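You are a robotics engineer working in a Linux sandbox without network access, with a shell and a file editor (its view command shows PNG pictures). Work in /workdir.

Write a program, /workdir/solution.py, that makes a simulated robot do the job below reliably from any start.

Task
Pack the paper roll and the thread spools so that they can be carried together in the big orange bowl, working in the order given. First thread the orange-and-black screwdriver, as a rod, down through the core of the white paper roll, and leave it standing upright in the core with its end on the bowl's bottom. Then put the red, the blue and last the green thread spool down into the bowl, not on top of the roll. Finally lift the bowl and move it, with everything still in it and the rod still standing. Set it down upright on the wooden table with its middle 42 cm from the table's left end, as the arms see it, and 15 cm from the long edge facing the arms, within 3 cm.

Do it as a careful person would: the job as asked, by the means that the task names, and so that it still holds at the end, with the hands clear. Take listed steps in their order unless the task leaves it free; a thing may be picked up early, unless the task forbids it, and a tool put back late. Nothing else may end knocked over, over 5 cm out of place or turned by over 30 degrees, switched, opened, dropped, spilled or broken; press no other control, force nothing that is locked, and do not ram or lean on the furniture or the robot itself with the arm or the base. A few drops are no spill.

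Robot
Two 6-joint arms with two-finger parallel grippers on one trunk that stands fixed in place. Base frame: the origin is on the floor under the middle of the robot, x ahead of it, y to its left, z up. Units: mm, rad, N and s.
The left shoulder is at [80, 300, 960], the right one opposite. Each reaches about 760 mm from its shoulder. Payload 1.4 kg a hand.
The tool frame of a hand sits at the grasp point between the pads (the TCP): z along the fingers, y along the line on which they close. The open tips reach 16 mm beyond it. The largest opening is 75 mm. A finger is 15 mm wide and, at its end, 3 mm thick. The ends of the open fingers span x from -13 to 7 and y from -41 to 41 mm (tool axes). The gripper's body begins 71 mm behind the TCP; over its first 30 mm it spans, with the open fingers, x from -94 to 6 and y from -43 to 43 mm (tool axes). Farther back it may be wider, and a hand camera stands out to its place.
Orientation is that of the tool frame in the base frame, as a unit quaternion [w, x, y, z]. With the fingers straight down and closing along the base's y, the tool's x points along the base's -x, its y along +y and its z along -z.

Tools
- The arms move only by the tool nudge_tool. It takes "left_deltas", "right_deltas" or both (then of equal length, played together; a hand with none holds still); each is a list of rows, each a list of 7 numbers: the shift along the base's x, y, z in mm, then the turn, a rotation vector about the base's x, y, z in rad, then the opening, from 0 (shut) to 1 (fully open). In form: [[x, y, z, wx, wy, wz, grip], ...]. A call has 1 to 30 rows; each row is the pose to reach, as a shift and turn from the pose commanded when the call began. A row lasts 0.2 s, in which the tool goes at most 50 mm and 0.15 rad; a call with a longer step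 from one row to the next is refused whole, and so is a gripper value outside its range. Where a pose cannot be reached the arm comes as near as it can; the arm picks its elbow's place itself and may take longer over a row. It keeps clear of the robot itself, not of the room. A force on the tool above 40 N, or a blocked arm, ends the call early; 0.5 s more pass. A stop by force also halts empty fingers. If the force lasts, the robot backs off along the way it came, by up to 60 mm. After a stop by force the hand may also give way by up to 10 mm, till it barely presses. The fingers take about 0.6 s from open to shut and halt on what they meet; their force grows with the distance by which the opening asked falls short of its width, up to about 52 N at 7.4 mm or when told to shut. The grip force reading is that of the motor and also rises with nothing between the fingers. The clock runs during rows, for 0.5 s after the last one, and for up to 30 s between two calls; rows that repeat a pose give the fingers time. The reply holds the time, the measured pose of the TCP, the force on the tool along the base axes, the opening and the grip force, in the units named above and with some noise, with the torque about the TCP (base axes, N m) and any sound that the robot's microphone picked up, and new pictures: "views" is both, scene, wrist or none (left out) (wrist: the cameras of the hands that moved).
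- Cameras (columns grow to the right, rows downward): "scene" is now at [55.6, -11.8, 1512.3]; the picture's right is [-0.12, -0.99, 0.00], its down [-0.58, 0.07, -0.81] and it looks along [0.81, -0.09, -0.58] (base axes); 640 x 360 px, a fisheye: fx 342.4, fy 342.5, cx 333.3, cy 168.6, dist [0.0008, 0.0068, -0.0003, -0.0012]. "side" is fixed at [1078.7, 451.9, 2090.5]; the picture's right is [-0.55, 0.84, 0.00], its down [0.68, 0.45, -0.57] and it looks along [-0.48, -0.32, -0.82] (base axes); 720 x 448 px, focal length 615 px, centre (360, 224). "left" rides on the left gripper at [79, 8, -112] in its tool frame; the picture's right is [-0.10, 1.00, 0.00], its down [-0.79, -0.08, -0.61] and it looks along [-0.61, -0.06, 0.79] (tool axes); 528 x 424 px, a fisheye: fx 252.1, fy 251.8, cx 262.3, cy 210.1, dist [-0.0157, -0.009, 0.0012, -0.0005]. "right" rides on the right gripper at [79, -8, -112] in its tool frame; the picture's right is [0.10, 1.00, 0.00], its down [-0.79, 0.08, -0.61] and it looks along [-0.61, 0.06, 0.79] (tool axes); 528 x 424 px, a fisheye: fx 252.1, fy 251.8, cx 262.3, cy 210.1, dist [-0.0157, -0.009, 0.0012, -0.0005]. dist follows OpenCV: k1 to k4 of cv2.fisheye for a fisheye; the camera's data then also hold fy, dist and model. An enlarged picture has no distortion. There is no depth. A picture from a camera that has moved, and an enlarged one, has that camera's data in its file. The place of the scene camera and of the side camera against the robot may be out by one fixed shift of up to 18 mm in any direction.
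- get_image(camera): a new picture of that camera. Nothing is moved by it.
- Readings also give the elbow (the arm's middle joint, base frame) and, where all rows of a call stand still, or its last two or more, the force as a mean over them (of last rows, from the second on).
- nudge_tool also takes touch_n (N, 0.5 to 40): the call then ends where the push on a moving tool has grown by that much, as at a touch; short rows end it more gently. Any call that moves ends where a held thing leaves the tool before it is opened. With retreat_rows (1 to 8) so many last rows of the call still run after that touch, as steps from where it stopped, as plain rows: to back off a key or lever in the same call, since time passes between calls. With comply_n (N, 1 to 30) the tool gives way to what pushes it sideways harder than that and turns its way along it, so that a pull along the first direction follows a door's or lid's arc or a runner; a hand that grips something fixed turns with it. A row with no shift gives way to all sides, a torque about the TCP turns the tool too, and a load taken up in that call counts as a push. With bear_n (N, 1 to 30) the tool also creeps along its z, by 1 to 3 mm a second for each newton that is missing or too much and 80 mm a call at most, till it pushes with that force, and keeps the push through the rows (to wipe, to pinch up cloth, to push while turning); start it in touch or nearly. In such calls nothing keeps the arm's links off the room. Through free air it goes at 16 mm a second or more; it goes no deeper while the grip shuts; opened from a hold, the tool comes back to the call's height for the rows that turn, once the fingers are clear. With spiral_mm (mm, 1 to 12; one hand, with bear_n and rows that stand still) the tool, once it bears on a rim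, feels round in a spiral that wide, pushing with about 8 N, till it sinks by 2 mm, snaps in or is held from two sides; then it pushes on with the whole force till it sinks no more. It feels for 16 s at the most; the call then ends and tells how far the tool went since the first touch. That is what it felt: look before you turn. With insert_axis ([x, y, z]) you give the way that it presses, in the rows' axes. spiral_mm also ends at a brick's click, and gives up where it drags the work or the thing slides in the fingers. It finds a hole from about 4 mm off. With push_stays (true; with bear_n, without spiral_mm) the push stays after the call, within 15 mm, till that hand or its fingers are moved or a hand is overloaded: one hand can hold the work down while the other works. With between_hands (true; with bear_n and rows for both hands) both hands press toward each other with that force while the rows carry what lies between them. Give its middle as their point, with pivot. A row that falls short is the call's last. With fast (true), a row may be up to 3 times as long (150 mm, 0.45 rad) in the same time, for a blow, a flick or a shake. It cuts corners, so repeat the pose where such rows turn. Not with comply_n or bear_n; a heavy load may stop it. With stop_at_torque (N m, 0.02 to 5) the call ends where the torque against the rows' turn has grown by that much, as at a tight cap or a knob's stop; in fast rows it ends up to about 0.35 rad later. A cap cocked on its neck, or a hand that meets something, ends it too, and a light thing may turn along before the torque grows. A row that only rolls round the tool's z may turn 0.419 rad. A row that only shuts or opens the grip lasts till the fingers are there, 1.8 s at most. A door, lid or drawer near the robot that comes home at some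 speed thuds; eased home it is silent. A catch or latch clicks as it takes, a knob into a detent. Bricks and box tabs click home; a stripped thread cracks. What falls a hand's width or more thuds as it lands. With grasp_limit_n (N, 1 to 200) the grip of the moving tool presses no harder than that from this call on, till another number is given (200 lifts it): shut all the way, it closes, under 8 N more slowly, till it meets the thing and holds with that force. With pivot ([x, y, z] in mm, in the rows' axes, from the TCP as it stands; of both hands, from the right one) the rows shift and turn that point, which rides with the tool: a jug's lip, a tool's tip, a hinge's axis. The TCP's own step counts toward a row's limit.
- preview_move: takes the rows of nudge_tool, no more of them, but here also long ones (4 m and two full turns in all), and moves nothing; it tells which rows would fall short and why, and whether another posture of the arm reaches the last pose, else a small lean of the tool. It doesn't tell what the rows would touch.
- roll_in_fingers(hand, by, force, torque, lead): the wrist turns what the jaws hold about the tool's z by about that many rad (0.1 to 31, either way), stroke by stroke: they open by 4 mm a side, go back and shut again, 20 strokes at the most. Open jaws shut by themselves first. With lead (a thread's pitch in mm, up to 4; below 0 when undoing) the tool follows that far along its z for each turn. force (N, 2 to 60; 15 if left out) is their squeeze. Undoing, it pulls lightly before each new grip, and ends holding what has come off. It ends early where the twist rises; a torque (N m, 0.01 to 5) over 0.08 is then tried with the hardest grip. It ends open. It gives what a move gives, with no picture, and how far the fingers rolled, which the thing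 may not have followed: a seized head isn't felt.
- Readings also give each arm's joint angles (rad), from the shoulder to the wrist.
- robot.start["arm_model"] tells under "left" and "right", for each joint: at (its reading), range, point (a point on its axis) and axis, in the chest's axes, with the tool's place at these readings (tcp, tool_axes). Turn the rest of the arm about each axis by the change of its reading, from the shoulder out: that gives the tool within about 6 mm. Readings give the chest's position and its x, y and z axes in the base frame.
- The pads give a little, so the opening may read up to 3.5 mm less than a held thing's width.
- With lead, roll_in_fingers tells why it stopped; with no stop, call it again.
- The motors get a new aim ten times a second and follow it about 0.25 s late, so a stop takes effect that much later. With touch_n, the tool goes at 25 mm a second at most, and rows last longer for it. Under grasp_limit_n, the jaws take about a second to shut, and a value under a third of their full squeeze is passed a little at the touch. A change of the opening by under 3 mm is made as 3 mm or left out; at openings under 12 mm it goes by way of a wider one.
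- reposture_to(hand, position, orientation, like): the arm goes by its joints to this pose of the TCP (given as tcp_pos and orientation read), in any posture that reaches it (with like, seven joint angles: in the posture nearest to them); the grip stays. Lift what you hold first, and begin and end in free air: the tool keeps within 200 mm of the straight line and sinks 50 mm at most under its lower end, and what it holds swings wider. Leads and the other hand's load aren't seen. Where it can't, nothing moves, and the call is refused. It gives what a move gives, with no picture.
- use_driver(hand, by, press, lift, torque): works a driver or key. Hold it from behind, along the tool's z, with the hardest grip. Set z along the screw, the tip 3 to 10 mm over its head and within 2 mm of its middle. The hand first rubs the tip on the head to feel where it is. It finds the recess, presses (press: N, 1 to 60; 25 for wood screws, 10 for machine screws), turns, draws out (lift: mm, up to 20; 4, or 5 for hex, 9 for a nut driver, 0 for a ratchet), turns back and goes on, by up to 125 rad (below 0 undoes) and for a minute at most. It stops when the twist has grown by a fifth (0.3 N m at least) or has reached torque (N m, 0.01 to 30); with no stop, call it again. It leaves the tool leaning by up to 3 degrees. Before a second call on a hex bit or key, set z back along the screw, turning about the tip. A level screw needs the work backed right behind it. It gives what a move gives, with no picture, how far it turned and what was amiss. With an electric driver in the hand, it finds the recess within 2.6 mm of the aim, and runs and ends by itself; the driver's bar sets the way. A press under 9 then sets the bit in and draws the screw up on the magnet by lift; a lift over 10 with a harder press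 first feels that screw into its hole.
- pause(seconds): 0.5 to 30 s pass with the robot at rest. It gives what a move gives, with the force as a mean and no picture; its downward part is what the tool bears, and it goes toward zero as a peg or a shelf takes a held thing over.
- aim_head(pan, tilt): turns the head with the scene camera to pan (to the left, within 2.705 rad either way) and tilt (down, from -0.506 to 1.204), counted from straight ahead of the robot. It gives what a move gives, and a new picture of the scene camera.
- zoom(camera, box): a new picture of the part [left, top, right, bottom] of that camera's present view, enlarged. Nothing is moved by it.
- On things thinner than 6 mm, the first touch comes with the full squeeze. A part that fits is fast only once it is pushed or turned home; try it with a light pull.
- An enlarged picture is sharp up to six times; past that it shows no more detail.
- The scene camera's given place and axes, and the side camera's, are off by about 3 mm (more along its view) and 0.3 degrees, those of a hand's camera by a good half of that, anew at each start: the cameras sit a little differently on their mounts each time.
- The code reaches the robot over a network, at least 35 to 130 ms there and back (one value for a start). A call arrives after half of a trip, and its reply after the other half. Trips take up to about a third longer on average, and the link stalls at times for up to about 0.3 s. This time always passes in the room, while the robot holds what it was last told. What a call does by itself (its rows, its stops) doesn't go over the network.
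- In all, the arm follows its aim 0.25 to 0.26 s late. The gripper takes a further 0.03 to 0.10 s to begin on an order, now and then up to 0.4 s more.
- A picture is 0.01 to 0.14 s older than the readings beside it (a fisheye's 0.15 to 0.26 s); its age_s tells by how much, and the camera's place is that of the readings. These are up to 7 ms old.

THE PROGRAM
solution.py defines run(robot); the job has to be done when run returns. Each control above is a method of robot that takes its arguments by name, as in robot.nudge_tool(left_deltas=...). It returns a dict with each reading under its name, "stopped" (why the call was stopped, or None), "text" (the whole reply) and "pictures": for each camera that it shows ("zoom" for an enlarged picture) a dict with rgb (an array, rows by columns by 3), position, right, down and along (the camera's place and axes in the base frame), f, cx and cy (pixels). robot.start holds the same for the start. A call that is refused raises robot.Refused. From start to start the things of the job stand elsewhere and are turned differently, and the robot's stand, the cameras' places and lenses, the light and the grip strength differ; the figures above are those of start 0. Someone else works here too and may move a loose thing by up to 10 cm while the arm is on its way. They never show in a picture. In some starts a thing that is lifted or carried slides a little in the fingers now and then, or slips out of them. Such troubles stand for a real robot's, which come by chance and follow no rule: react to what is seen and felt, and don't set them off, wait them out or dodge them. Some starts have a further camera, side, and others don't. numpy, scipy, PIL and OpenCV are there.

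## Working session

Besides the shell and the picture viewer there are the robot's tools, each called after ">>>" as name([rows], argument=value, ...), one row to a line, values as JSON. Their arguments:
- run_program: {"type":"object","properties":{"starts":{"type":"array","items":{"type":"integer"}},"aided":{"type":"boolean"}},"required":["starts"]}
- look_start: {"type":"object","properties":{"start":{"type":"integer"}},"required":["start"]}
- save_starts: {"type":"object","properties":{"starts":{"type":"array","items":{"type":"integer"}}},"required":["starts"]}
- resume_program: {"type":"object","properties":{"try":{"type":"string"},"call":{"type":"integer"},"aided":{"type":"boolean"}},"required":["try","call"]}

Start 0 reads:
t: 0.0
left_tcp_pos: [306.4, 299.8, 885.3]
left_orientation: [0.002, 0.004, 1.0, 0.002]
left_wrist_force: [-1.0, -0.1, 0.2]
left_wrist_torque: [-0.02, -0.01, -0.02]
left_grip_width: 75.0
left_gripper_force: 0.1
left_joint angles: [0.005, 0.136, 0.0, 2.063, 0.937, 1.576, -0.003]
left_elbow: [116.0, 300.0, 1222.2]
right_tcp_pos: [306.1, -300.0, 884.2]
right_orientation: [0.001, -0.001, 1.0, 0.004]
right_wrist_force: [0.1, -1.1, 0.1]
right_wrist_torque: [0.03, -0.02, -0.03]
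right_grip_width: 75.0
right_gripper_force: 0.0
right_joint angles: [-0.003, 0.14, 0.0, 2.065, 0.935, 1.562, -0.005]
right_elbow: [117.0, -299.9, 1220.8]
chest position: [-0.1, 0.2, 960.1]
chest axes: [[1.0, 0.0, 0.0], [0.0, 1.0, 0.0], [0.0, 0.0, 1.0]]
head pan, tilt: [-0.115, 0.623]
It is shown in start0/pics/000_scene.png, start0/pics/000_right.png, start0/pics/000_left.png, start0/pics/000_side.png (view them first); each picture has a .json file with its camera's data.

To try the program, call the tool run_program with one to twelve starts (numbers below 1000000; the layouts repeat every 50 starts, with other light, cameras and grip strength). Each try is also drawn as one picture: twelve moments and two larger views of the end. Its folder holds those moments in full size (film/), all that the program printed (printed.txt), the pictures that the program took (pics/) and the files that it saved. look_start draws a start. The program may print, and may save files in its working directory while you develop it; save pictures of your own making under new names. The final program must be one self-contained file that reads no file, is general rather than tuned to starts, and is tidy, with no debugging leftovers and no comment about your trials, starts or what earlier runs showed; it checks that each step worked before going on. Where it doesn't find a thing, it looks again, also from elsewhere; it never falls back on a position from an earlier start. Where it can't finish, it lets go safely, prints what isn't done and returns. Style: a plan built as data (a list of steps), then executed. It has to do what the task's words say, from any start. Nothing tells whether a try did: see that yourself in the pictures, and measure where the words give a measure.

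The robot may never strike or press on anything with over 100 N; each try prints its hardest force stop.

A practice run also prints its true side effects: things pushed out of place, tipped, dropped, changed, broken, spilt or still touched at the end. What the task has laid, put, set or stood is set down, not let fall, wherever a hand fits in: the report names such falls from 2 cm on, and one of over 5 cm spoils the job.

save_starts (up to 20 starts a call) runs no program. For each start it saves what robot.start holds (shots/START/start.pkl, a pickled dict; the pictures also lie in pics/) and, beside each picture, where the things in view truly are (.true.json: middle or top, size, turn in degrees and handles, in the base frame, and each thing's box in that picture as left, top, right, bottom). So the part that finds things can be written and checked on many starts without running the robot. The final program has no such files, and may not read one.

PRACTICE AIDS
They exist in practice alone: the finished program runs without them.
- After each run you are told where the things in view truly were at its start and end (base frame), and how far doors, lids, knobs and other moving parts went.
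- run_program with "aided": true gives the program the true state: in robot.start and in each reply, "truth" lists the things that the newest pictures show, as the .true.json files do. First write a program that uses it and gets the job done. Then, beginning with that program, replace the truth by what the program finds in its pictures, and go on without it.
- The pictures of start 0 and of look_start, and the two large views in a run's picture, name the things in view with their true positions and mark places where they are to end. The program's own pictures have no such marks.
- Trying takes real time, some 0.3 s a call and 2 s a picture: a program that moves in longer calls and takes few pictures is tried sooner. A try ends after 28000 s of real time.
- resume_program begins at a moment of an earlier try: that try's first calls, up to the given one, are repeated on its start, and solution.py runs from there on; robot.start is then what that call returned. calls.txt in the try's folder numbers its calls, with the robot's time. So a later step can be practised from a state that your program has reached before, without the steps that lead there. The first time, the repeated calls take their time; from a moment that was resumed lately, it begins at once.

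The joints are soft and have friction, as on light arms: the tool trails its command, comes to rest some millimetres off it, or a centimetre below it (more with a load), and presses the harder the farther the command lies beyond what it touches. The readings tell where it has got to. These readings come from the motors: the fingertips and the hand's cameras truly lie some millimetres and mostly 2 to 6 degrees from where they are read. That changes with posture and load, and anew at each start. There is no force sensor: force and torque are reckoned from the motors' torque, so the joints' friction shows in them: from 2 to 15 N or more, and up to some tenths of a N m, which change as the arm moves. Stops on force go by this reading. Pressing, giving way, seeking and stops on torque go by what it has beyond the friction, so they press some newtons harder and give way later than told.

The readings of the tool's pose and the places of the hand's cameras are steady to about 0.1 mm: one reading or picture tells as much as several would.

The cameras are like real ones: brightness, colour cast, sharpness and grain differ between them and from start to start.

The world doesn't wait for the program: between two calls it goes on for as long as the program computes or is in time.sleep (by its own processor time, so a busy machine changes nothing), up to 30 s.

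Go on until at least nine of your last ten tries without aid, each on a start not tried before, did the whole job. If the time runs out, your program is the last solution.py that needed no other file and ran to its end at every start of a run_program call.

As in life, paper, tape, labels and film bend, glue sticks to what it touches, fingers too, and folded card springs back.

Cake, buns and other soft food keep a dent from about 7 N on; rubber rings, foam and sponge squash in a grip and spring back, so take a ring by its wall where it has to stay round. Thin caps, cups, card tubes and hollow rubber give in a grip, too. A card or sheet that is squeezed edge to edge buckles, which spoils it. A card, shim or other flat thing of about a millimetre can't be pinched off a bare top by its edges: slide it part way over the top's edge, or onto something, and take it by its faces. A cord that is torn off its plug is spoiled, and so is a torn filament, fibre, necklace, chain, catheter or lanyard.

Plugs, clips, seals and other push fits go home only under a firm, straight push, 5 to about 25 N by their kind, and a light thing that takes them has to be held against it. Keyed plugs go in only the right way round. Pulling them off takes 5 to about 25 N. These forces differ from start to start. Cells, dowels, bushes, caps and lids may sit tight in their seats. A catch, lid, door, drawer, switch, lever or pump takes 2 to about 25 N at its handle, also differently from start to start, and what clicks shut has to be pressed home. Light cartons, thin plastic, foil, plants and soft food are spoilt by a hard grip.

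```bash
cd /workdir; ls -laR . | head -50; for f in start0/pics/*.json; do echo $f; cat $f; echo; done; nproc; free -g; python3 -V
```

```text
.:
total 16
drwxr-xr-x  4 agent agent 4096 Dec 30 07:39 .
drwxr-xr-x 22 root  root  4096 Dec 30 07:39 ..
drwxr-xr-x  2 agent agent 4096 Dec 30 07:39 pics
drwxr-xr-x  3 agent agent 4096 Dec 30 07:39 start0

./pics:
total 8
drwxr-xr-x 2 agent agent 4096 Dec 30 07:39 .
drwxr-xr-x 4 agent agent 4096 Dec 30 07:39 ..

./start0:
total 12
drwxr-xr-x 3 agent agent 4096 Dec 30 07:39 .
drwxr-xr-x 4 agent agent 4096 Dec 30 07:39 ..
drwxr-xr-x 2 agent agent 4096 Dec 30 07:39 pics

./start0/pics:
total 1468
drwxr-xr-x 2 agent agent   4096 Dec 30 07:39 .
drwxr-xr-x 3 agent agent   4096 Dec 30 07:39 ..
-rw-r--r-- 1 agent agent    270 Jan  1  1970 000_left.json
-rw-r--r-- 1 agent agent 317891 Jan  1  1970 000_left.png
-rw-r--r-- 1 agent agent    272 Jan  1  1970 000_right.json
-rw-r--r-- 1 agent agent 278200 Jan  1  1970 000_right.png
-rw-r--r-- 1 agent agent    272 Jan  1  1970 000_scene.json
-rw-r--r-- 1 agent agent 349857 Jan  1  1970 000_scene.png
-rw-r--r-- 1 agent agent    194 Jan  1  1970 000_side.json
-rw-r--r-- 1 agent agent 528331 Jan  1  1970 000_side.png
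start0/pics/000_left.json
{"position": [228.2, 308.0, 997.0], "right": [0.106, 0.9944, 0.0056], "down": [0.7832, -0.087, 0.6157], "along": [0.6126, -0.0608, -0.788], "f": 252.1, "cx": 262.3, "cy": 210.1, "fy": 251.8, "dist": [-0.0157, -0.009, 0.0012, -0.0005], "model": "fisheye", "age_s": 0.208}
start0/pics/000_right.json
{"position": [226.7, -308.1, 996.1], "right": [-0.0995, 0.995, 0.0085], "down": [0.7851, 0.0733, 0.6151], "along": [0.6115, 0.0679, -0.7884], "f": 252.1, "cx": 262.3, "cy": 210.1, "fy": 251.8, "dist": [-0.0157, -0.009, 0.0012, -0.0005], "model": "fisheye", "age_s": 0.224}
start0/pics/000_scene.json
{"position": [55.6, -11.8, 1512.3], "right": [-0.1154, -0.9933, 0.0], "down": [-0.5797, 0.0673, -0.812], "along": [0.8066, -0.0937, -0.5836], "f": 342.4, "cx": 333.3, "cy": 168.6, "fy": 342.5, "dist": [0.0008, 0.0068, -0.0003, -0.0012], "model": "fisheye", "age_s": 0.226}
start0/pics/000_side.json
{"position": [1078.7, 451.9, 2090.5], "right": [-0.549, 0.8358, 0.0], "down": [0.6842, 0.4495, -0.5744], "along": [-0.48, -0.3153, -0.8186], "f": 615.4, "cx": 360.0, "cy": 224.0, "age_s": 0.068}
2
               total        used        free      shared  buff/cache   available
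Mem:               3           0           3           0           0           3
Swap:              0           0           0
Python 3.13.15
```

View /workdir/start0/pics/000_scene.png

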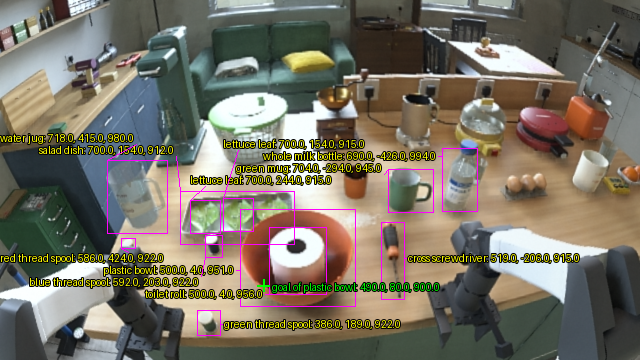

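View /workdir/start0/pics/000_side.png

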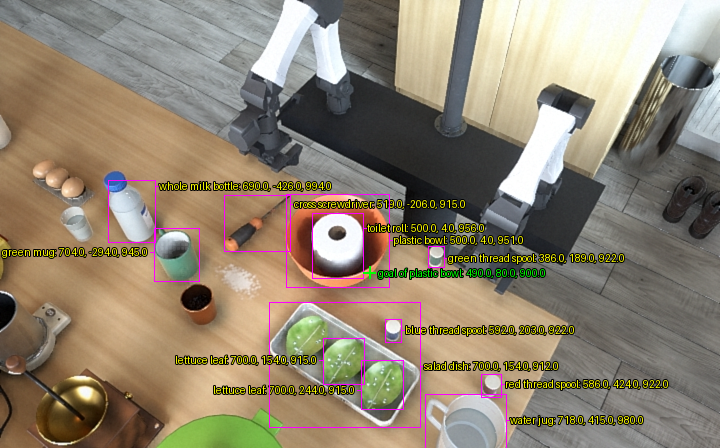

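View /workdir/start0/pics/000_left.png

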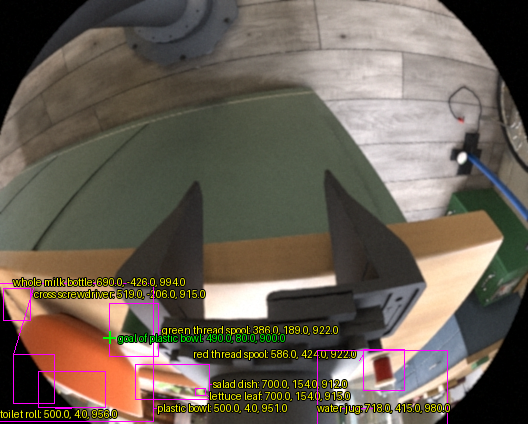

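View /workdir/start0/pics/000_right.png

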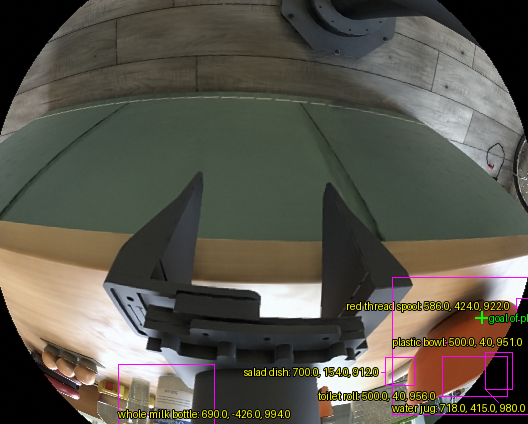

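>>> save_starts(starts=[0,1,2,3,4,5,6,7,8,9,10,11,12,13,14,15,16,17,18,19])

```text
shots/0: start.pkl, pics/000_scene.true.json, pics/000_right.true.json, pics/000_left.true.json, pics/000_side.true.json
shots/1: start.pkl, pics/000_scene.true.json, pics/000_right.true.json, pics/000_left.true.json, pics/000_side.true.json
shots/2: start.pkl, pics/000_scene.true.json, pics/000_right.true.json, pics/000_left.true.json, pics/000_side.true.json
shots/3: start.pkl, pics/000_scene.true.json, pics/000_right.true.json, pics/000_left.true.json, pics/000_side.true.json
shots/4: start.pkl, pics/000_scene.true.json, pics/000_right.true.json, pics/000_left.true.json, pics/000_side.true.json
shots/5: start.pkl, pics/000_scene.true.json, pics/000_right.true.json, pics/000_left.true.json, pics/000_side.true.json
shots/6: start.pkl, pics/000_scene.true.json, pics/000_right.true.json, pics/000_left.true.json, pics/000_side.true.json
shots/7: start.pkl, pics/000_scene.true.json, pics/000_right.true.json, pics/000_left.true.json, pics/000_side.true.json
shots/8: start.pkl, pics/000_scene.true.json, pics/000_right.true.json, pics/000_left.true.json, pics/000_side.true.json
shots/9: start.pkl, pics/000_scene.true.json, pics/000_right.true.json, pics/000_left.true.json, pics/000_side.true.json
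shots/10: start.pkl, pics/000_scene.true.json, pics/000_right.true.json, pics/000_left.true.json, pics/000_side.true.json
shots/11: start.pkl, pics/000_scene.true.json, pics/000_right.true.json, pics/000_left.true.json, pics/000_side.true.json
shots/12: start.pkl, pics/000_scene.true.json, pics/000_right.true.json, pics/000_left.true.json, pics/000_side.true.json
shots/13: start.pkl, pics/000_scene.true.json, pics/000_right.true.json, pics/000_left.true.json, pics/000_side.true.json
shots/14: start.pkl, pics/000_scene.true.json, pics/000_right.true.json, pics/000_left.true.json, pics/000_side.true.json
shots/15: start.pkl, pics/000_scene.true.json, pics/000_right.true.json, pics/000_left.true.json, pics/000_side.true.json
shots/16: start.pkl, pics/000_scene.true.json, pics/000_right.true.json, pics/000_left.true.json, pics/000_side.true.json
shots/17: start.pkl, pics/000_scene.true.json, pics/000_right.true.json, pics/000_left.true.json, pics/000_side.true.json
shots/18: start.pkl, pics/000_scene.true.json, pics/000_right.true.json, pics/000_left.true.json, pics/000_side.true.json
shots/19: start.pkl, pics/000_scene.true.json, pics/000_right.true.json, pics/000_left.true.json, pics/000_side.true.json
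```

```bash
cd /workdir; ls -R shots | head -40
```

```text
shots:
0
1
10
11
12
13
14
15
16
17
18
19
2
3
4
5
6
7
8
9

shots/0:
pics
start.pkl

shots/0/pics:
000_left.json
000_left.png
000_left.true.json
000_right.json
000_right.png
000_right.true.json
000_scene.json
000_scene.png
000_scene.true.json
000_side.json
000_side.png
000_side.true.json
```

```bash
cd /workdir; cat shots/0/pics/000_scene.true.json; echo; python3 -c "
import pickle
s=pickle.load(open('shots/0/start.pkl','rb'))
for k,v in s.items():
    if k=='pictures':
        for c,p in v.items(): print(c,{a:(b if a!='rgb' else b.shape) for a,b in p.items()})
    else: print(k,repr(v))
"; pip list 2>/dev/null
```

```text
{"time_s": 0.0, "things": [{"name": "cross screwdriver", "centre": [519.0, -206.0, 915.0], "size": [204.0, 34.0, 31.0], "yaw": 174.0, "tilt": 0, "foot_top_z": [900.0, 931.0], "handles": [[575.0, -212.0, 915.0]], "box": [381, 222, 404, 299]}, {"name": "red thread spool", "centre": [586.0, 424.0, 922.0], "size": [30.0, 30.0, 44.0], "yaw": -138.0, "tilt": 0, "foot_top_z": [900.0, 944.0], "box": [121, 238, 135, 248]}, {"name": "plastic bowl", "centre": [500.0, 4.0, 951.0], "size": [220.0, 214.0, 101.0], "yaw": 90.0, "tilt": 0, "foot_top_z": [900.0, 1001.0], "box": [240, 209, 355, 306]}, {"name": "blue thread spool", "centre": [592.0, 203.0, 922.0], "size": [30.0, 30.0, 44.0], "yaw": 5.0, "tilt": 0, "foot_top_z": [900.0, 944.0], "box": [205, 235, 222, 257]}, {"name": "green thread spool", "centre": [386.0, 189.0, 922.0], "size": [30.0, 30.0, 44.0], "yaw": 126.0, "tilt": 0, "foot_top_z": [900.0, 944.0], "box": [197, 310, 220, 335]}, {"name": "table edge", "top": [485.0, -450.0, 900.0], "size": [1200.0, 240.0], "yaw": 90.0}, {"name": "toilet roll", "centre": [500.0, 4.0, 956.0], "size": [108.0, 105.0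, 98.0], "yaw": 90.0, "tilt": 0, "foot_top_z": [907.0, 1005.0], "box": [269, 227, 326, 294]}, {"name": "lettuce leaf", "centre": [700.0, 244.0, 915.0], "size": [80.0, 104.0, 22.0], "yaw": 94.0, "tilt": 0, "foot_top_z": [904.0, 926.0], "box": [190, 200, 220, 233]}, {"name": "green mug", "centre": [704.0, -294.0, 945.0], "size": [115.0, 76.0, 90.0], "yaw": -110.0, "tilt": 0, "foot_top_z": [900.0, 990.0], "handles": [[686.0, -341.0, 951.0]], "box": [388, 169, 433, 212]}, {"name": "whole milk bottle", "centre": [690.0, -426.0, 994.0], "size": [68.0, 68.0, 188.0], "yaw": -90.0, "tilt": 0, "foot_top_z": [900.0, 1088.0], "box": [442, 148, 477, 211]}, {"name": "salad dish", "centre": [700.0, 154.0, 912.0], "size": [290.0, 135.0, 25.0], "yaw": 90.0, "tilt": 0, "foot_top_z": [900.0, 925.0], "box": [180, 191, 294, 244]}, {"name": "lettuce leaf", "centre": [700.0, 154.0, 915.0], "size": [80.0, 104.0, 22.0], "yaw": 90.0, "tilt": 0, "foot_top_z": [904.0, 926.0], "box": [223, 198, 253, 231]}, {"name": "water jug", "centre": [718.0, 415.0, 980.0], "size": [141.0, 101.0, 160.0], "yaw": -95.0, "tilt": 0, "foot_top_z": [900.0, 1060.0], "handles": [[713.0, 352.0, 991.0]], "box": [107, 160, 167, 233]}]}
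stopped None
text 't: 0.0\nleft_tcp_pos: [306.4, 299.8, 885.3]\nleft_orientation: [0.002, 0.004, 1.0, 0.002]\nleft_wrist_force: [-1.0, -0.1, 0.2]\nleft_wrist_torque: [-0.02, -0.01, -0.02]\nleft_grip_width: 75.0\nleft_gripper_force: 0.1\nleft_joint angles: [0.005, 0.136, 0.0, 2.063, 0.937, 1.576, -0.003]\nleft_elbow: [116.0, 300.0, 1222.2]\nright_tcp_pos: [306.1, -300.0, 884.2]\nright_orientation: [0.001, -0.001, 1.0, 0.004]\nright_wrist_force: [0.1, -1.1, 0.1]\nright_wrist_torque: [0.03, -0.02, -0.03]\nright_grip_width: 75.0\nright_gripper_force: 0.0\nright_joint angles: [-0.003, 0.14, 0.0, 2.065, 0.935, 1.562, -0.005]\nright_elbow: [117.0, -299.9, 1220.8]\nchest position: [-0.1, 0.2, 960.1]\nchest axes: [[1.0, 0.0, 0.0], [0.0, 1.0, 0.0], [0.0, 0.0, 1.0]]\nhead pan, tilt: [-0.115, 0.623]'
t 0.0
left_tcp_pos [306.4, 299.8, 885.3]
left_orientation [0.002, 0.004, 1.0, 0.002]
left_wrist_force [-1.0, -0.1, 0.2]
left_wrist_torque [-0.02, -0.01, -0.02]
left_grip_width 75.0
left_gripper_force 0.1
left_joint angles [0.005, 0.136, 0.0, 2.063, 0.937, 1.576, -0.003]
left_elbow [116.0, 300.0, 1222.2]
right_tcp_pos [306.1, -300.0, 884.2]
right_orientation [0.001, -0.001, 1.0, 0.004]
right_wrist_force [0.1, -1.1, 0.1]
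right_wrist_torque [0.03, -0.02, -0.03]
right_grip_width 75.0
right_gripper_force 0.0
right_joint angles [-0.003, 0.14, 0.0, 2.065, 0.935, 1.562, -0.005]
right_elbow [117.0, -299.9, 1220.8]
chest position [-0.1, 0.2, 960.1]
chest axes [[1.0, 0.0, 0.0], [0.0, 1.0, 0.0], [0.0, 0.0, 1.0]]
head pan, tilt [-0.115, 0.623]
scene {'position': array([  55.6,  -11.8, 1512.3]), 'right': array([-0.1154, -0.9933,  0.    ]), 'down': array([-0.5797,  0.0673, -0.812 ]), 'along': array([ 0.8066, -0.0937, -0.5836]), 'f': 342.4, 'cx': 333.3, 'cy': 168.6, 'fy': 342.5, 'dist': array([ 0.0008,  0.0068, -0.0003, -0.0012]), 'model': 'fisheye', 'age_s': 0.226, 'rgb': (360, 640, 3)}
right {'position': array([ 226.7, -308.1,  996.1]), 'right': array([-0.0995,  0.995 ,  0.0085]), 'down': array([0.7851, 0.0733, 0.6151]), 'along': array([ 0.6115,  0.0679, -0.7884]), 'f': 252.1, 'cx': 262.3, 'cy': 210.1, 'fy': 251.8, 'dist': array([-0.0157, -0.009 ,  0.0012, -0.0005]), 'model': 'fisheye', 'age_s': 0.224, 'rgb': (424, 528, 3)}
left {'position': array([228.2, 308. , 997. ]), 'right': array([0.106 , 0.9944, 0.0056]), 'down': array([ 0.7832, -0.087 ,  0.6157]), 'along': array([ 0.6126, -0.0608, -0.788 ]), 'f': 252.1, 'cx': 262.3, 'cy': 210.1, 'fy': 251.8, 'dist': array([-0.0157, -0.009 ,  0.0012, -0.0005]), 'model': 'fisheye', 'age_s': 0.208, 'rgb': (424, 528, 3)}
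side {'position': array([1078.7,  451.9, 2090.5]), 'right': array([-0.549 ,  0.8358,  0.    ]), 'down': array([ 0.6842,  0.4495, -0.5744]), 'along': array([-0.48  , -0.3153, -0.8186]), 'f': 615.4, 'cx': 360.0, 'cy': 224.0, 'age_s': 0.068, 'rgb': (448, 720, 3)}
arm_model {'left': {'at': [0.00524, 0.13701, 0.0, 2.06315, 0.93724, 1.57551, -0.00384], 'range': [[-2.58309, 3.01942], [-1.53589, 2.05949], [0.0, 0.0], [0.03491, 3.05433], [-1.53589, 1.53589], [0.03491, 3.10669], [-2.05949, 2.05949]], 'point': [[60.0, 300.0, -40.9], [80.0, 299.9, 0.0], [80.0, 299.9, 0.0], [116.0, 299.7, 261.5], [349.4, 298.5, 165.8], [389.2, 298.3, 92.0], [349.9, 298.7, 56.5]], 'axis': [[0.0, 0.0, -1.0], [0.0052, 1.0, 0.0], [0.0, 0.0, 0.0], [0.0052, 1.0, 0.0], [0.0052, 1.0, 0.0], [1.0, -0.0052, 0.0041], [-0.0042, -0.0048, 1.0]], 'slides': [False, False, False, False, False, False, False], 'tcp': [306.4, 299.7, -74.7], 'tool_axes': [[-1.0, 0.0091, -0.0041], [0.0091, 0.9999, 0.0048], [0.0042, 0.0048, -1.0]]}, 'right': {'at': [-0.00401, 0.1391, 0.0, 2.06542, 0.93497, 1.56224, -0.00593], 'range': [[-2.58309, 3.01942], [-1.53589, 2.05949], [0.0, 0.0], [0.03491, 3.05433], [-1.53589, 1.53589], [0.03491, 3.10669], [-2.05949, 2.05949]], 'point': [[60.0, -300.0, -40.9], [80.0, -300.1, 0.0], [80.0, -300.1, 0.0], [116.6, -300.2, 261.5], [349.6, -301.2, 164.7], [389.2, -301.3, 90.8], [349.8, -300.9, 55.4]], 'axis': [[0.0, 0.0, 1.0], [0.0041, 1.0, 0.0], [0.0, 0.0, 0.0], [0.0041, 1.0, 0.0], [0.0041, 1.0, 0.0], [-1.0, 0.0041, -0.0021], [0.0021, 0.0085, -1.0]], 'slides': [False, False, False, False, False, False, False], 'tcp': [306.1, -299.9, -75.7], 'tool_axes': [[-1.0, -0.0019, -0.0021], [-0.0019, 1.0, 0.0085], [0.0021, 0.0085, -1.0]]}}
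```

>>> save_starts(starts=[20,21,22,23,24,25,26,27,28,29,30,31,32,33,34,35,36,37,38,39])

```text
shots/20: start.pkl, pics/000_scene.true.json, pics/000_right.true.json, pics/000_left.true.json, pics/000_side.true.json
shots/21: start.pkl, pics/000_scene.true.json, pics/000_right.true.json, pics/000_left.true.json, pics/000_side.true.json
shots/22: start.pkl, pics/000_scene.true.json, pics/000_right.true.json, pics/000_left.true.json, pics/000_side.true.json
shots/23: start.pkl, pics/000_scene.true.json, pics/000_right.true.json, pics/000_left.true.json, pics/000_side.true.json
shots/24: start.pkl, pics/000_scene.true.json, pics/000_right.true.json, pics/000_left.true.json, pics/000_side.true.json
shots/25: start.pkl, pics/000_scene.true.json, pics/000_right.true.json, pics/000_left.true.json, pics/000_side.true.json
shots/26: start.pkl, pics/000_scene.true.json, pics/000_right.true.json, pics/000_left.true.json, pics/000_side.true.json
shots/27: start.pkl, pics/000_scene.true.json, pics/000_right.true.json, pics/000_left.true.json, pics/000_side.true.json
shots/28: start.pkl, pics/000_scene.true.json, pics/000_right.true.json, pics/000_left.true.json, pics/000_side.true.json
shots/29: start.pkl, pics/000_scene.true.json, pics/000_right.true.json, pics/000_left.true.json, pics/000_side.true.json
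shots/30: start.pkl, pics/000_scene.true.json, pics/000_right.true.json, pics/000_left.true.json, pics/000_side.true.json
shots/31: start.pkl, pics/000_scene.true.json, pics/000_right.true.json, pics/000_left.true.json, pics/000_side.true.json
shots/32: start.pkl, pics/000_scene.true.json, pics/000_right.true.json, pics/000_left.true.json, pics/000_side.true.json
shots/33: start.pkl, pics/000_scene.true.json, pics/000_right.true.json, pics/000_left.true.json, pics/000_side.true.json
shots/34: start.pkl, pics/000_scene.true.json, pics/000_right.true.json, pics/000_left.true.json, pics/000_side.true.json
shots/35: start.pkl, pics/000_scene.true.json, pics/000_right.true.json, pics/000_left.true.json, pics/000_side.true.json
shots/36: start.pkl, pics/000_scene.true.json, pics/000_right.true.json, pics/000_left.true.json, pics/000_side.true.json
shots/37: start.pkl, pics/000_scene.true.json, pics/000_right.true.json, pics/000_left.true.json, pics/000_side.true.json
shots/38: start.pkl, pics/000_scene.true.json, pics/000_right.true.json, pics/000_left.true.json, pics/000_side.true.json
shots/39: start.pkl, pics/000_scene.true.json, pics/000_right.true.json, pics/000_left.true.json, pics/000_side.true.json
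```

```bash
cd /workdir; mkdir -p dev; cat > dev/summ.py <<'E'
import pickle, json, glob, os, numpy as np
from PIL import Image
starts=sorted(int(d) for d in os.listdir('shots'))
for s in starts:
    st=pickle.load(open(f'shots/{s}/start.pkl','rb'))
    T={}
    for f in glob.glob(f'shots/{s}/pics/*.true.json'):
        for t in json.load(open(f))['things']:
            T[t['name']]=t
    def c(n):
        if n not in T: return None
        t=T[n]; return [int(x) for x in t.get('centre',t.get('top'))]+[int(t['yaw'])]
    print(s,'side' in st['pictures'],'bowl',c('plastic bowl'),'roll',c('toilet roll'),'sd',c('cross screwdriver'),'R',c('red thread spool'),'B',c('blue thread spool'),'G',c('green thread spool'),'edge',c('table edge'),st['left_tcp_pos'],st['head pan, tilt'])
    print('     ',{n:c(n)[:2] for n in T if n not in('plastic bowl','toilet roll','cross screwdriver','red thread spool','blue thread spool','green thread spool','table edge','lettuce leaf')}, [T[n]['size'] for n in ('plastic bowl','toilet roll','cross screwdriver','red thread spool') if n in T])
E
python3 dev/summ.py
```

```text
0 True bowl [500, 4, 951, 90] roll [500, 4, 956, 90] sd [519, -206, 915, 174] R [586, 424, 922, -138] B [592, 203, 922, 5] G [386, 189, 922, 126] edge [485, -450, 900, 90] [306.4, 299.8, 885.3] [-0.115, 0.623]
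      {'green mug': [704, -294], 'whole milk bottle': [690, -426], 'salad dish': [700, 154], 'water jug': [718, 415]} [[220.0, 214.0, 101.0], [108.0, 105.0, 98.0], [204.0, 34.0, 31.0], [30.0, 30.0, 44.0]]
1 True bowl [611, -100, 951, 90] roll [611, -100, 956, 90] sd [552, -313, 915, 170] R [661, 257, 922, -95] B [504, 59, 922, -5] G [441, 236, 922, -124] edge [535, -500, 900, 90] [307.6, 298.0, 884.5] [-0.213, 0.574]
      {'mixbowl': [611, -100]} [[220.0, 214.0, 101.0], [108.0, 105.0, 98.0], [204.0, 34.0, 31.0], [30.0, 30.0, 44.0]]
2 True bowl [500, -66, 951, 90] roll [500, -66, 956, 90] sd [569, -317, 915, -83] R [456, 309, 922, 94] B [556, 269, 922, 178] G [474, 162, 922, 31] edge [485, -400, 900, 90] [308.1, 300.2, 884.5] [-0.063, 0.901]
      {'mixbowl': [500, -66], 'green mug': [704, -364], 'water jug': [718, 345], 'whole milk bottle': [690, -496], 'salad dish': [700, 84]} [[220.0, 214.0, 101.0], [108.0, 105.0, 98.0], [204.0, 34.0, 31.0], [30.0, 30.0, 44.0]]
3 True bowl [500, -80, 951, 90] roll [500, -80, 956, 90] sd [482, -379, 915, 151] R [454, 163, 922, 53] B [546, 186, 922, -2] G [400, 345, 922, 176] edge [485, -450, 900, 90] [296.1, 245.4, 887.7] [-0.028, 0.843]
      {'mixbowl': [500, -80], 'whole milk bottle': [690, -510], 'salad dish': [700, 70], 'water jug': [718, 331], 'green mug': [704, -378]} [[220.0, 214.0, 101.0], [108.0, 105.0, 98.0], [204.0, 34.0, 31.0], [30.0, 30.0, 44.0]]
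4 True bowl [577, -50, 951, 90] roll [577, -50, 956, 90] sd [436, -276, 915, -14] R [682, 370, 922, 1] B [431, 234, 922, -145] G [421, 151, 922, -105] edge [485, -450, 900, 90] [305.5, 299.7, 883.5] [-0.017, 0.639]
      {'mixbowl': [577, -50]} [[220.0, 214.0, 101.0], [108.0, 105.0, 98.0], [204.0, 34.0, 31.0], [30.0, 30.0, 44.0]]
5 True bowl [500, -61, 951, 90] roll [500, -61, 956, 90] sd [452, -315, 915, -62] R [488, 122, 922, 69] B [589, 125, 922, 155] G [401, 183, 922, -149] edge [485, -500, 900, 90] [305.5, 300.0, 884.4] [-0.34, 0.611]
      {'mixbowl': [500, -61], 'water jug': [718, 350], 'whole milk bottle': [690, -491], 'salad dish': [700, 89]} [[220.0, 214.0, 101.0], [108.0, 105.0, 98.0], [204.0, 34.0, 31.0], [30.0, 30.0, 44.0]]
6 True bowl [550, -149, 951, 90] roll [550, -149, 956, 90] sd [488, -328, 915, 176] R [515, 227, 922, -91] B [563, 167, 922, 99] G [509, 277, 922, 31] edge [535, -500, 900, 90] [306.0, 301.8, 885.4] [0.19, 0.532]
      {'mixbowl': [550, -149]} [[220.0, 214.0, 101.0], [108.0, 105.0, 98.0], [204.0, 34.0, 31.0], [30.0, 30.0, 44.0]]
7 True bowl [568, -50, 951, 90] roll [568, -50, 956, 90] sd [583, -257, 915, 4] R [542, 264, 922, -15] B [646, 118, 922, -138] G [480, 125, 922, 116] edge [485, -450, 900, 90] [305.7, 300.3, 884.7] [0.274, 0.906]
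      {} [[220.0, 214.0, 101.0], [108.0, 105.0, 98.0], [204.0, 34.0, 31.0], [30.0, 30.0, 44.0]]
8 True bowl [550, 2, 951, 90] roll [550, 2, 956, 90] sd [541, -318, 915, -149] R [648, 426, 922, 44] B [552, 158, 922, 35] G [572, 402, 922, 80] edge [535, -450, 900, 90] [303.1, 300.0, 891.0] [-0.007, 0.799]
      {} [[220.0, 214.0, 101.0], [108.0, 105.0, 98.0], [204.0, 34.0, 31.0], [30.0, 30.0, 44.0]]
9 True bowl [550, -115, 951, 90] roll [550, -115, 956, 90] sd [528, -340, 915, 66] R [506, 118, 922, 51] B [564, 64, 922, 58] G [444, 92, 922, -36] edge [535, -450, 900, 90] [305.9, 300.7, 885.0] [0.056, 0.782]
      {'mixbowl': [550, -115]} [[220.0, 214.0, 101.0], [108.0, 105.0, 98.0], [204.0, 34.0, 31.0], [30.0, 30.0, 44.0]]
10 True bowl [500, -81, 951, 90] roll [500, -81, 956, 90] sd [474, -349, 915, -125] R [491, 297, 922, 79] B [442, 184, 922, 75] G [385, 296, 922, 66] edge [485, -450, 900, 90] [307.1, 302.1, 885.5] [0.222, 1.148]
      {'mixbowl': [500, -81], 'water jug': [718, 330], 'whole milk bottle': [690, -511]} [[220.0, 214.0, 101.0], [108.0, 105.0, 98.0], [204.0, 34.0, 31.0], [30.0, 30.0, 44.0]]
11 True bowl [550, -48, 951, 90] roll [550, -48, 956, 90] sd [464, -312, 915, 105] R [652, 377, 922, -121] B [484, 131, 922, -43] G [533, 250, 922, -51] edge [535, -400, 900, 90] [307.7, 300.6, 886.4] [-0.141, 1.162]
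      {'mixbowl': [550, -48]} [[220.0, 214.0, 101.0], [108.0, 105.0, 98.0], [204.0, 34.0, 31.0], [30.0, 30.0, 44.0]]
12 True bowl [533, -150, 951, 90] roll None sd [477, -384, 915, -132] R [658, 237, 922, -2] B [470, 87, 922, 48] G [513, 206, 922, -37] edge [485, -550, 900, 90] [306.2, 300.0, 885.1] [-0.438, 0.962]
      {'mixbowl': [533, -150], 'whole milk bottle': [723, -580], 'green mug': [737, -448]} [[220.0, 214.0, 101.0], [204.0, 34.0, 31.0], [30.0, 30.0, 44.0]]
13 True bowl [550, -97, 951, 90] roll [550, -97, 956, 90] sd [588, -395, 915, 78] R [616, 120, 922, 180] B [549, 234, 922, -129] G [530, 158, 922, 178] edge [535, -450, 900, 90] [307.0, 299.8, 884.9] [-0.339, 0.574]
      {'mixbowl': [550, -97]} [[220.0, 214.0, 101.0], [108.0, 105.0, 98.0], [204.0, 34.0, 31.0], [30.0, 30.0, 44.0]]
14 True bowl [500, -28, 951, 90] roll [500, -28, 956, 90] sd [473, -250, 915, 149] R [504, 300, 922, -79] B [517, 221, 922, 165] G [375, 182, 922, -135] edge [485, -400, 900, 90] [306.5, 298.0, 884.3] [-0.045, 0.693]
      {'mixbowl': [500, -28], 'green mug': [704, -326], 'whole milk bottle': [690, -458], 'salad dish': [700, 122], 'water jug': [718, 383]} [[220.0, 214.0, 101.0], [108.0, 105.0, 98.0], [204.0, 34.0, 31.0], [30.0, 30.0, 44.0]]
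15 True bowl [500, -100, 951, 90] roll None sd [442, -319, 915, -177] R [583, 253, 922, -54] B [533, 140, 922, -52] G [474, 163, 922, -58] edge [485, -550, 900, 90] [306.5, 301.3, 884.9] [-0.264, 0.721]
      {'mixbowl': [500, -100], 'water jug': [718, 311], 'whole milk bottle': [690, -530]} [[220.0, 214.0, 101.0], [204.0, 34.0, 31.0], [30.0, 30.0, 44.0]]
16 True bowl [600, -12, 951, 90] roll [600, -12, 956, 90] sd [487, -293, 915, 85] R [619, 307, 922, 122] B [564, 146, 922, -88] G [491, 233, 922, -9] edge [585, -350, 900, 90] [305.9, 297.8, 885.0] [-0.26, 0.859]
      {} [[220.0, 214.0, 101.0], [108.0, 105.0, 98.0], [204.0, 34.0, 31.0], [30.0, 30.0, 44.0]]
17 True bowl [500, -156, 951, 90] roll [500, -156, 956, 90] sd [451, -474, 915, -97] R [569, 275, 922, -125] B [526, 205, 922, 2] G [417, 78, 922, -99] edge [485, -500, 900, 90] [307.3, 301.2, 885.1] [0.182, 1.033]
      {'mixbowl': [500, -156], 'whole milk bottle': [690, -586], 'green mug': [704, -454], 'water jug': [718, 255], 'lid': [690, -586]} [[220.0, 214.0, 101.0], [108.0, 105.0, 98.0], [204.0, 34.0, 31.0], [30.0, 30.0, 44.0]]
18 True bowl [500, -91, 951, 90] roll [500, -91, 956, 90] sd [503, -345, 915, -98] R [543, 178, 922, -108] B [424, 199, 922, -93] G [401, 152, 922, -10] edge [485, -450, 900, 90] [306.1, 299.7, 885.2] [-0.384, 1.201]
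      {'mixbowl': [500, -91], 'water jug': [718, 320], 'whole milk bottle': [690, -521]} [[220.0, 214.0, 101.0], [108.0, 105.0, 98.0], [204.0, 34.0, 31.0], [30.0, 30.0, 44.0]]
19 True bowl [550, -65, 951, 90] roll [550, -65, 956, 90] sd [578, -343, 915, -17] R [627, 162, 922, -122] B [478, 305, 922, 176] G [434, 119, 922, -3] edge [535, -400, 900, 90] [306.1, 300.8, 885.2] [-0.365, 0.92]
      {'mixbowl': [550, -65]} [[220.0, 214.0, 101.0], [108.0, 105.0, 98.0], [204.0, 34.0, 31.0], [30.0, 30.0, 44.0]]
20 True bowl [500, -114, 951, 90] roll [500, -114, 956, 90] sd [481, -344, 915, 88] R [478, 303, 922, 98] B [564, 106, 922, 147] G [546, 213, 922, 166] edge [485, -550, 900, 90] [308.1, 302.7, 886.4] [-0.206, 1.201]
      {'mixbowl': [500, -114], 'water jug': [718, 297], 'whole milk bottle': [690, -544]} [[220.0, 214.0, 101.0], [108.0, 105.0, 98.0], [204.0, 34.0, 31.0], [30.0, 30.0, 44.0]]
21 True bowl [500, -99, 951, 90] roll [500, -99, 956, 90] sd [495, -267, 915, 3] R [618, 304, 922, -41] B [570, 132, 922, 169] G [480, 225, 922, -79] edge [485, -450, 900, 90] [306.5, 299.8, 885.7] [-0.307, 0.967]
      {'mixbowl': [500, -99], 'green mug': [704, -397], 'water jug': [718, 312]} [[220.0, 214.0, 101.0], [108.0, 105.0, 98.0], [204.0, 34.0, 31.0], [30.0, 30.0, 44.0]]
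22 True bowl [500, -6, 951, 90] roll [500, -6, 956, 90] sd [539, -176, 915, -5] R [573, 407, 922, 137] B [494, 340, 922, 179] G [403, 184, 922, -13] edge [485, -450, 900, 90] [306.2, 302.1, 884.9] [0.18, 1.005]
      {'mixbowl': [500, -6], 'green mug': [704, -304], 'whole milk bottle': [690, -436], 'salad dish': [700, 144], 'water jug': [718, 405]} [[220.0, 214.0, 101.0], [108.0, 105.0, 98.0], [204.0, 34.0, 31.0], [30.0, 30.0, 44.0]]
23 True bowl [550, -70, 951, 90] roll [550, -70, 956, 90] sd [558, -311, 915, 151] R [646, 378, 922, -110] B [593, 89, 922, -89] G [486, 88, 922, 43] edge [535, -500, 900, 90] [307.1, 299.3, 884.7] [-0.101, 0.874]
      {'mixbowl': [550, -70]} [[220.0, 214.0, 101.0], [108.0, 105.0, 98.0], [204.0, 34.0, 31.0], [30.0, 30.0, 44.0]]
24 True bowl [500, -183, 951, 90] roll [500, -183, 956, 90] sd [491, -366, 915, -164] R [597, 31, 922, -122] B [511, 73, 922, 108] G [397, 253, 922, -6] edge [485, -550, 900, 90] [298.2, 244.0, 884.3] [-0.337, 1.077]
      {'mixbowl': [500, -183], 'whole milk bottle': [690, -613], 'green mug': [704, -481], 'water jug': [718, 228], 'lid': [690, -613]} [[220.0, 214.0, 101.0], [108.0, 105.0, 98.0], [204.0, 34.0, 31.0], [30.0, 30.0, 44.0]]
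25 True bowl [524, 0, 951, 90] roll [524, 0, 956, 90] sd [549, -216, 915, 157] R [549, 364, 922, 145] B [543, 178, 922, -59] G [537, 293, 922, -158] edge [435, -400, 900, 90] [312.3, 300.2, 1033.1] [0.216, 0.559]
      {} [[220.0, 214.0, 101.0], [108.0, 105.0, 98.0], [204.0, 34.0, 31.0], [30.0, 30.0, 44.0]]
26 True bowl [550, -151, 951, 90] roll None sd [476, -367, 915, 142] R [615, 63, 922, 94] B [446, 78, 922, -77] G [471, 238, 922, -148] edge [535, -500, 900, 90] [302.4, 299.9, 886.5] [-0.244, 0.796]
      {'mixbowl': [550, -151], 'whole milk bottle': [740, -581]} [[220.0, 214.0, 101.0], [204.0, 34.0, 31.0], [30.0, 30.0, 44.0]]
27 True bowl [566, -50, 951, 90] roll [566, -50, 956, 90] sd [474, -329, 915, -108] R [555, 194, 922, -23] B [671, 179, 922, 0] G [434, 148, 922, -126] edge [485, -450, 900, 90] [306.5, 302.8, 885.2] [-0.316, 0.934]
      {'mixbowl': [566, -50]} [[220.0, 214.0, 101.0], [108.0, 105.0, 98.0], [204.0, 34.0, 31.0], [30.0, 30.0, 44.0]]
28 True bowl [579, 0, 951, 90] roll [579, 0, 956, 90] sd [542, -242, 915, -159] R [571, 349, 922, -44] B [676, 192, 922, -59] G [497, 351, 922, 46] edge [535, -400, 900, 90] [305.2, 300.8, 888.2] [0.152, 0.686]
      {} [[220.0, 214.0, 101.0], [108.0, 105.0, 98.0], [204.0, 34.0, 31.0], [30.0, 30.0, 44.0]]
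29 True bowl [565, -100, 951, 90] roll None sd [437, -315, 915, 33] R [620, 117, 922, -146] B [513, 181, 922, -46] G [445, 165, 922, 57] edge [485, -500, 900, 90] [303.9, 300.9, 887.6] [0.091, 1.201]
      {'mixbowl': [565, -100], 'whole milk bottle': [755, -530]} [[220.0, 214.0, 101.0], [204.0, 34.0, 31.0], [30.0, 30.0, 44.0]]
30 True bowl [550, -89, 951, 90] roll [550, -89, 956, 90] sd [558, -315, 915, -151] R [649, 360, 922, 23] B [446, 248, 922, -24] G [519, 188, 922, -110] edge [535, -450, 900, 90] [302.2, 299.8, 890.2] [-0.318, 1.096]
      {'mixbowl': [550, -89]} [[220.0, 214.0, 101.0], [108.0, 105.0, 98.0], [204.0, 34.0, 31.0], [30.0, 30.0, 44.0]]
31 True bowl [581, -100, 951, 90] roll [581, -100, 956, 90] sd [587, -358, 915, 163] R [611, 161, 922, -80] B [677, 82, 922, 125] G [504, 308, 922, 34] edge [535, -500, 900, 90] [308.7, 299.8, 884.9] [-0.237, 1.037]
      {'mixbowl': [581, -100]} [[220.0, 214.0, 101.0], [108.0, 105.0, 98.0], [204.0, 34.0, 31.0], [30.0, 30.0, 44.0]]
32 True bowl [550, 37, 951, 90] roll [550, 37, 956, 90] sd [587, -131, 915, 16] R [668, 427, 922, 135] B [606, 267, 922, 131] G [505, 199, 922, -5] edge [535, -400, 900, 90] [302.6, 302.2, 888.5] [-0.145, 0.639]
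      {'mixbowl': [550, 37]} [[220.0, 214.0, 101.0], [108.0, 105.0, 98.0], [204.0, 34.0, 31.0], [30.0, 30.0, 44.0]]
33 True bowl [500, -91, 951, 90] roll [500, -91, 956, 90] sd [494, -391, 915, -82] R [569, 287, 922, -54] B [423, 160, 922, -147] G [418, 85, 922, 175] edge [485, -450, 900, 90] [303.3, 300.5, 890.8] [0.059, 1.159]
      {'mixbowl': [500, -91], 'water jug': [718, 320], 'whole milk bottle': [690, -521]} [[220.0, 214.0, 101.0], [108.0, 105.0, 98.0], [204.0, 34.0, 31.0], [30.0, 30.0, 44.0]]
34 True bowl [594, 0, 951, 90] roll [594, 0, 956, 90] sd [559, -251, 915, -134] R [580, 390, 922, 28] B [592, 141, 922, -18] G [554, 312, 922, -42] edge [535, -400, 900, 90] [306.0, 299.9, 884.6] [0.152, 0.784]
      {} [[220.0, 214.0, 101.0], [108.0, 105.0, 98.0], [204.0, 34.0, 31.0], [30.0, 30.0, 44.0]]
35 True bowl [550, -77, 951, 90] roll [550, -77, 956, 90] sd [565, -337, 915, -135] R [632, 267, 922, -130] B [580, 171, 922, -61] G [470, 196, 922, 154] edge [535, -500, 900, 90] [306.4, 301.3, 885.8] [-0.433, 0.888]
      {'mixbowl': [550, -77]} [[220.0, 214.0, 101.0], [108.0, 105.0, 98.0], [204.0, 34.0, 31.0], [30.0, 30.0, 44.0]]
36 True bowl [550, -146, 951, 90] roll None sd [557, -477, 915, -9] R [553, 207, 922, 81] B [460, 45, 922, 146] G [443, 252, 922, -14] edge [535, -500, 900, 90] [306.5, 302.6, 884.9] [-0.49, 1.072]
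      {'mixbowl': [550, -146], 'whole milk bottle': [740, -576]} [[220.0, 214.0, 101.0], [204.0, 34.0, 31.0], [30.0, 30.0, 44.0]]
37 True bowl [550, -47, 951, 90] roll [550, -47, 956, 90] sd [541, -313, 915, -105] R [559, 271, 922, 150] B [512, 99, 922, -70] G [488, 276, 922, -179] edge [535, -500, 900, 90] [308.4, 300.7, 884.9] [0.096, 1.136]
      {'mixbowl': [550, -47]} [[220.0, 214.0, 101.0], [108.0, 105.0, 98.0], [204.0, 34.0, 31.0], [30.0, 30.0, 44.0]]
38 True bowl [550, -118, 951, 90] roll None sd [518, -443, 915, -60] R [620, 280, 922, -68] B [618, 206, 922, -7] G [444, 39, 922, -44] edge [535, -450, 900, 90] [306.9, 298.8, 885.0] [-0.302, 0.719]
      {'mixbowl': [550, -118], 'whole milk bottle': [740, -548]} [[220.0, 214.0, 101.0], [204.0, 34.0, 31.0], [30.0, 30.0, 44.0]]
39 True bowl [500, 9, 951, 90] roll [500, 9, 956, 90] sd [435, -238, 915, -173] R [514, 333, 922, -102] B [513, 214, 922, 133] G [452, 174, 922, -61] edge [485, -450, 900, 90] [305.2, 300.4, 885.3] [-0.225, 0.998]
      {'green mug': [704, -289], 'salad dish': [700, 159], 'whole milk bottle': [690, -421], 'water jug': [718, 420]} [[220.0, 214.0, 101.0], [108.0, 105.0, 98.0], [204.0, 34.0, 31.0], [30.0, 30.0, 44.0]]
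```

```bash
cd /workdir; cat > dev/mont.py <<'E'
import sys, pickle, numpy as np
from PIL import Image, ImageDraw
def montage(ims, cols, out, labels=None, scale=1):
    ims=[Image.fromarray(i) if isinstance(i,np.ndarray) else i for i in ims]
    w=max(i.width for i in ims); h=max(i.height for i in ims)
    rows=(len(ims)+cols-1)//cols
    M=Image.new('RGB',(w*cols,h*rows))
    for k,i in enumerate(ims):
        M.paste(i,((k%cols)*w,(k//cols)*h))
        if labels: ImageDraw.Draw(M).text(((k%cols)*w+3,(k//cols)*h+3),str(labels[k]),fill=(255,255,0))
    if scale!=1: M=M.resize((int(M.width*scale),int(M.height*scale)),Image.LANCZOS)
    M.save(out)
if __name__=='__main__':
    cam=sys.argv[1]; ss=[int(a) for a in sys.argv[2:]]
    montage([pickle.load(open(f'shots/{s}/start.pkl','rb'))['pictures'][cam]['rgb'] for s in ss],3,'dev/m.png',ss)
E
python3 dev/mont.py scene 1 2 3 4 5 6 7 8 9 10 11 12; cp dev/m.png dev/m1.png;  python3 dev/mont.py side 1 2 3 4 5 6 7 8 25; cp dev/m.png dev/m2.png
```

```text
(no output)
```

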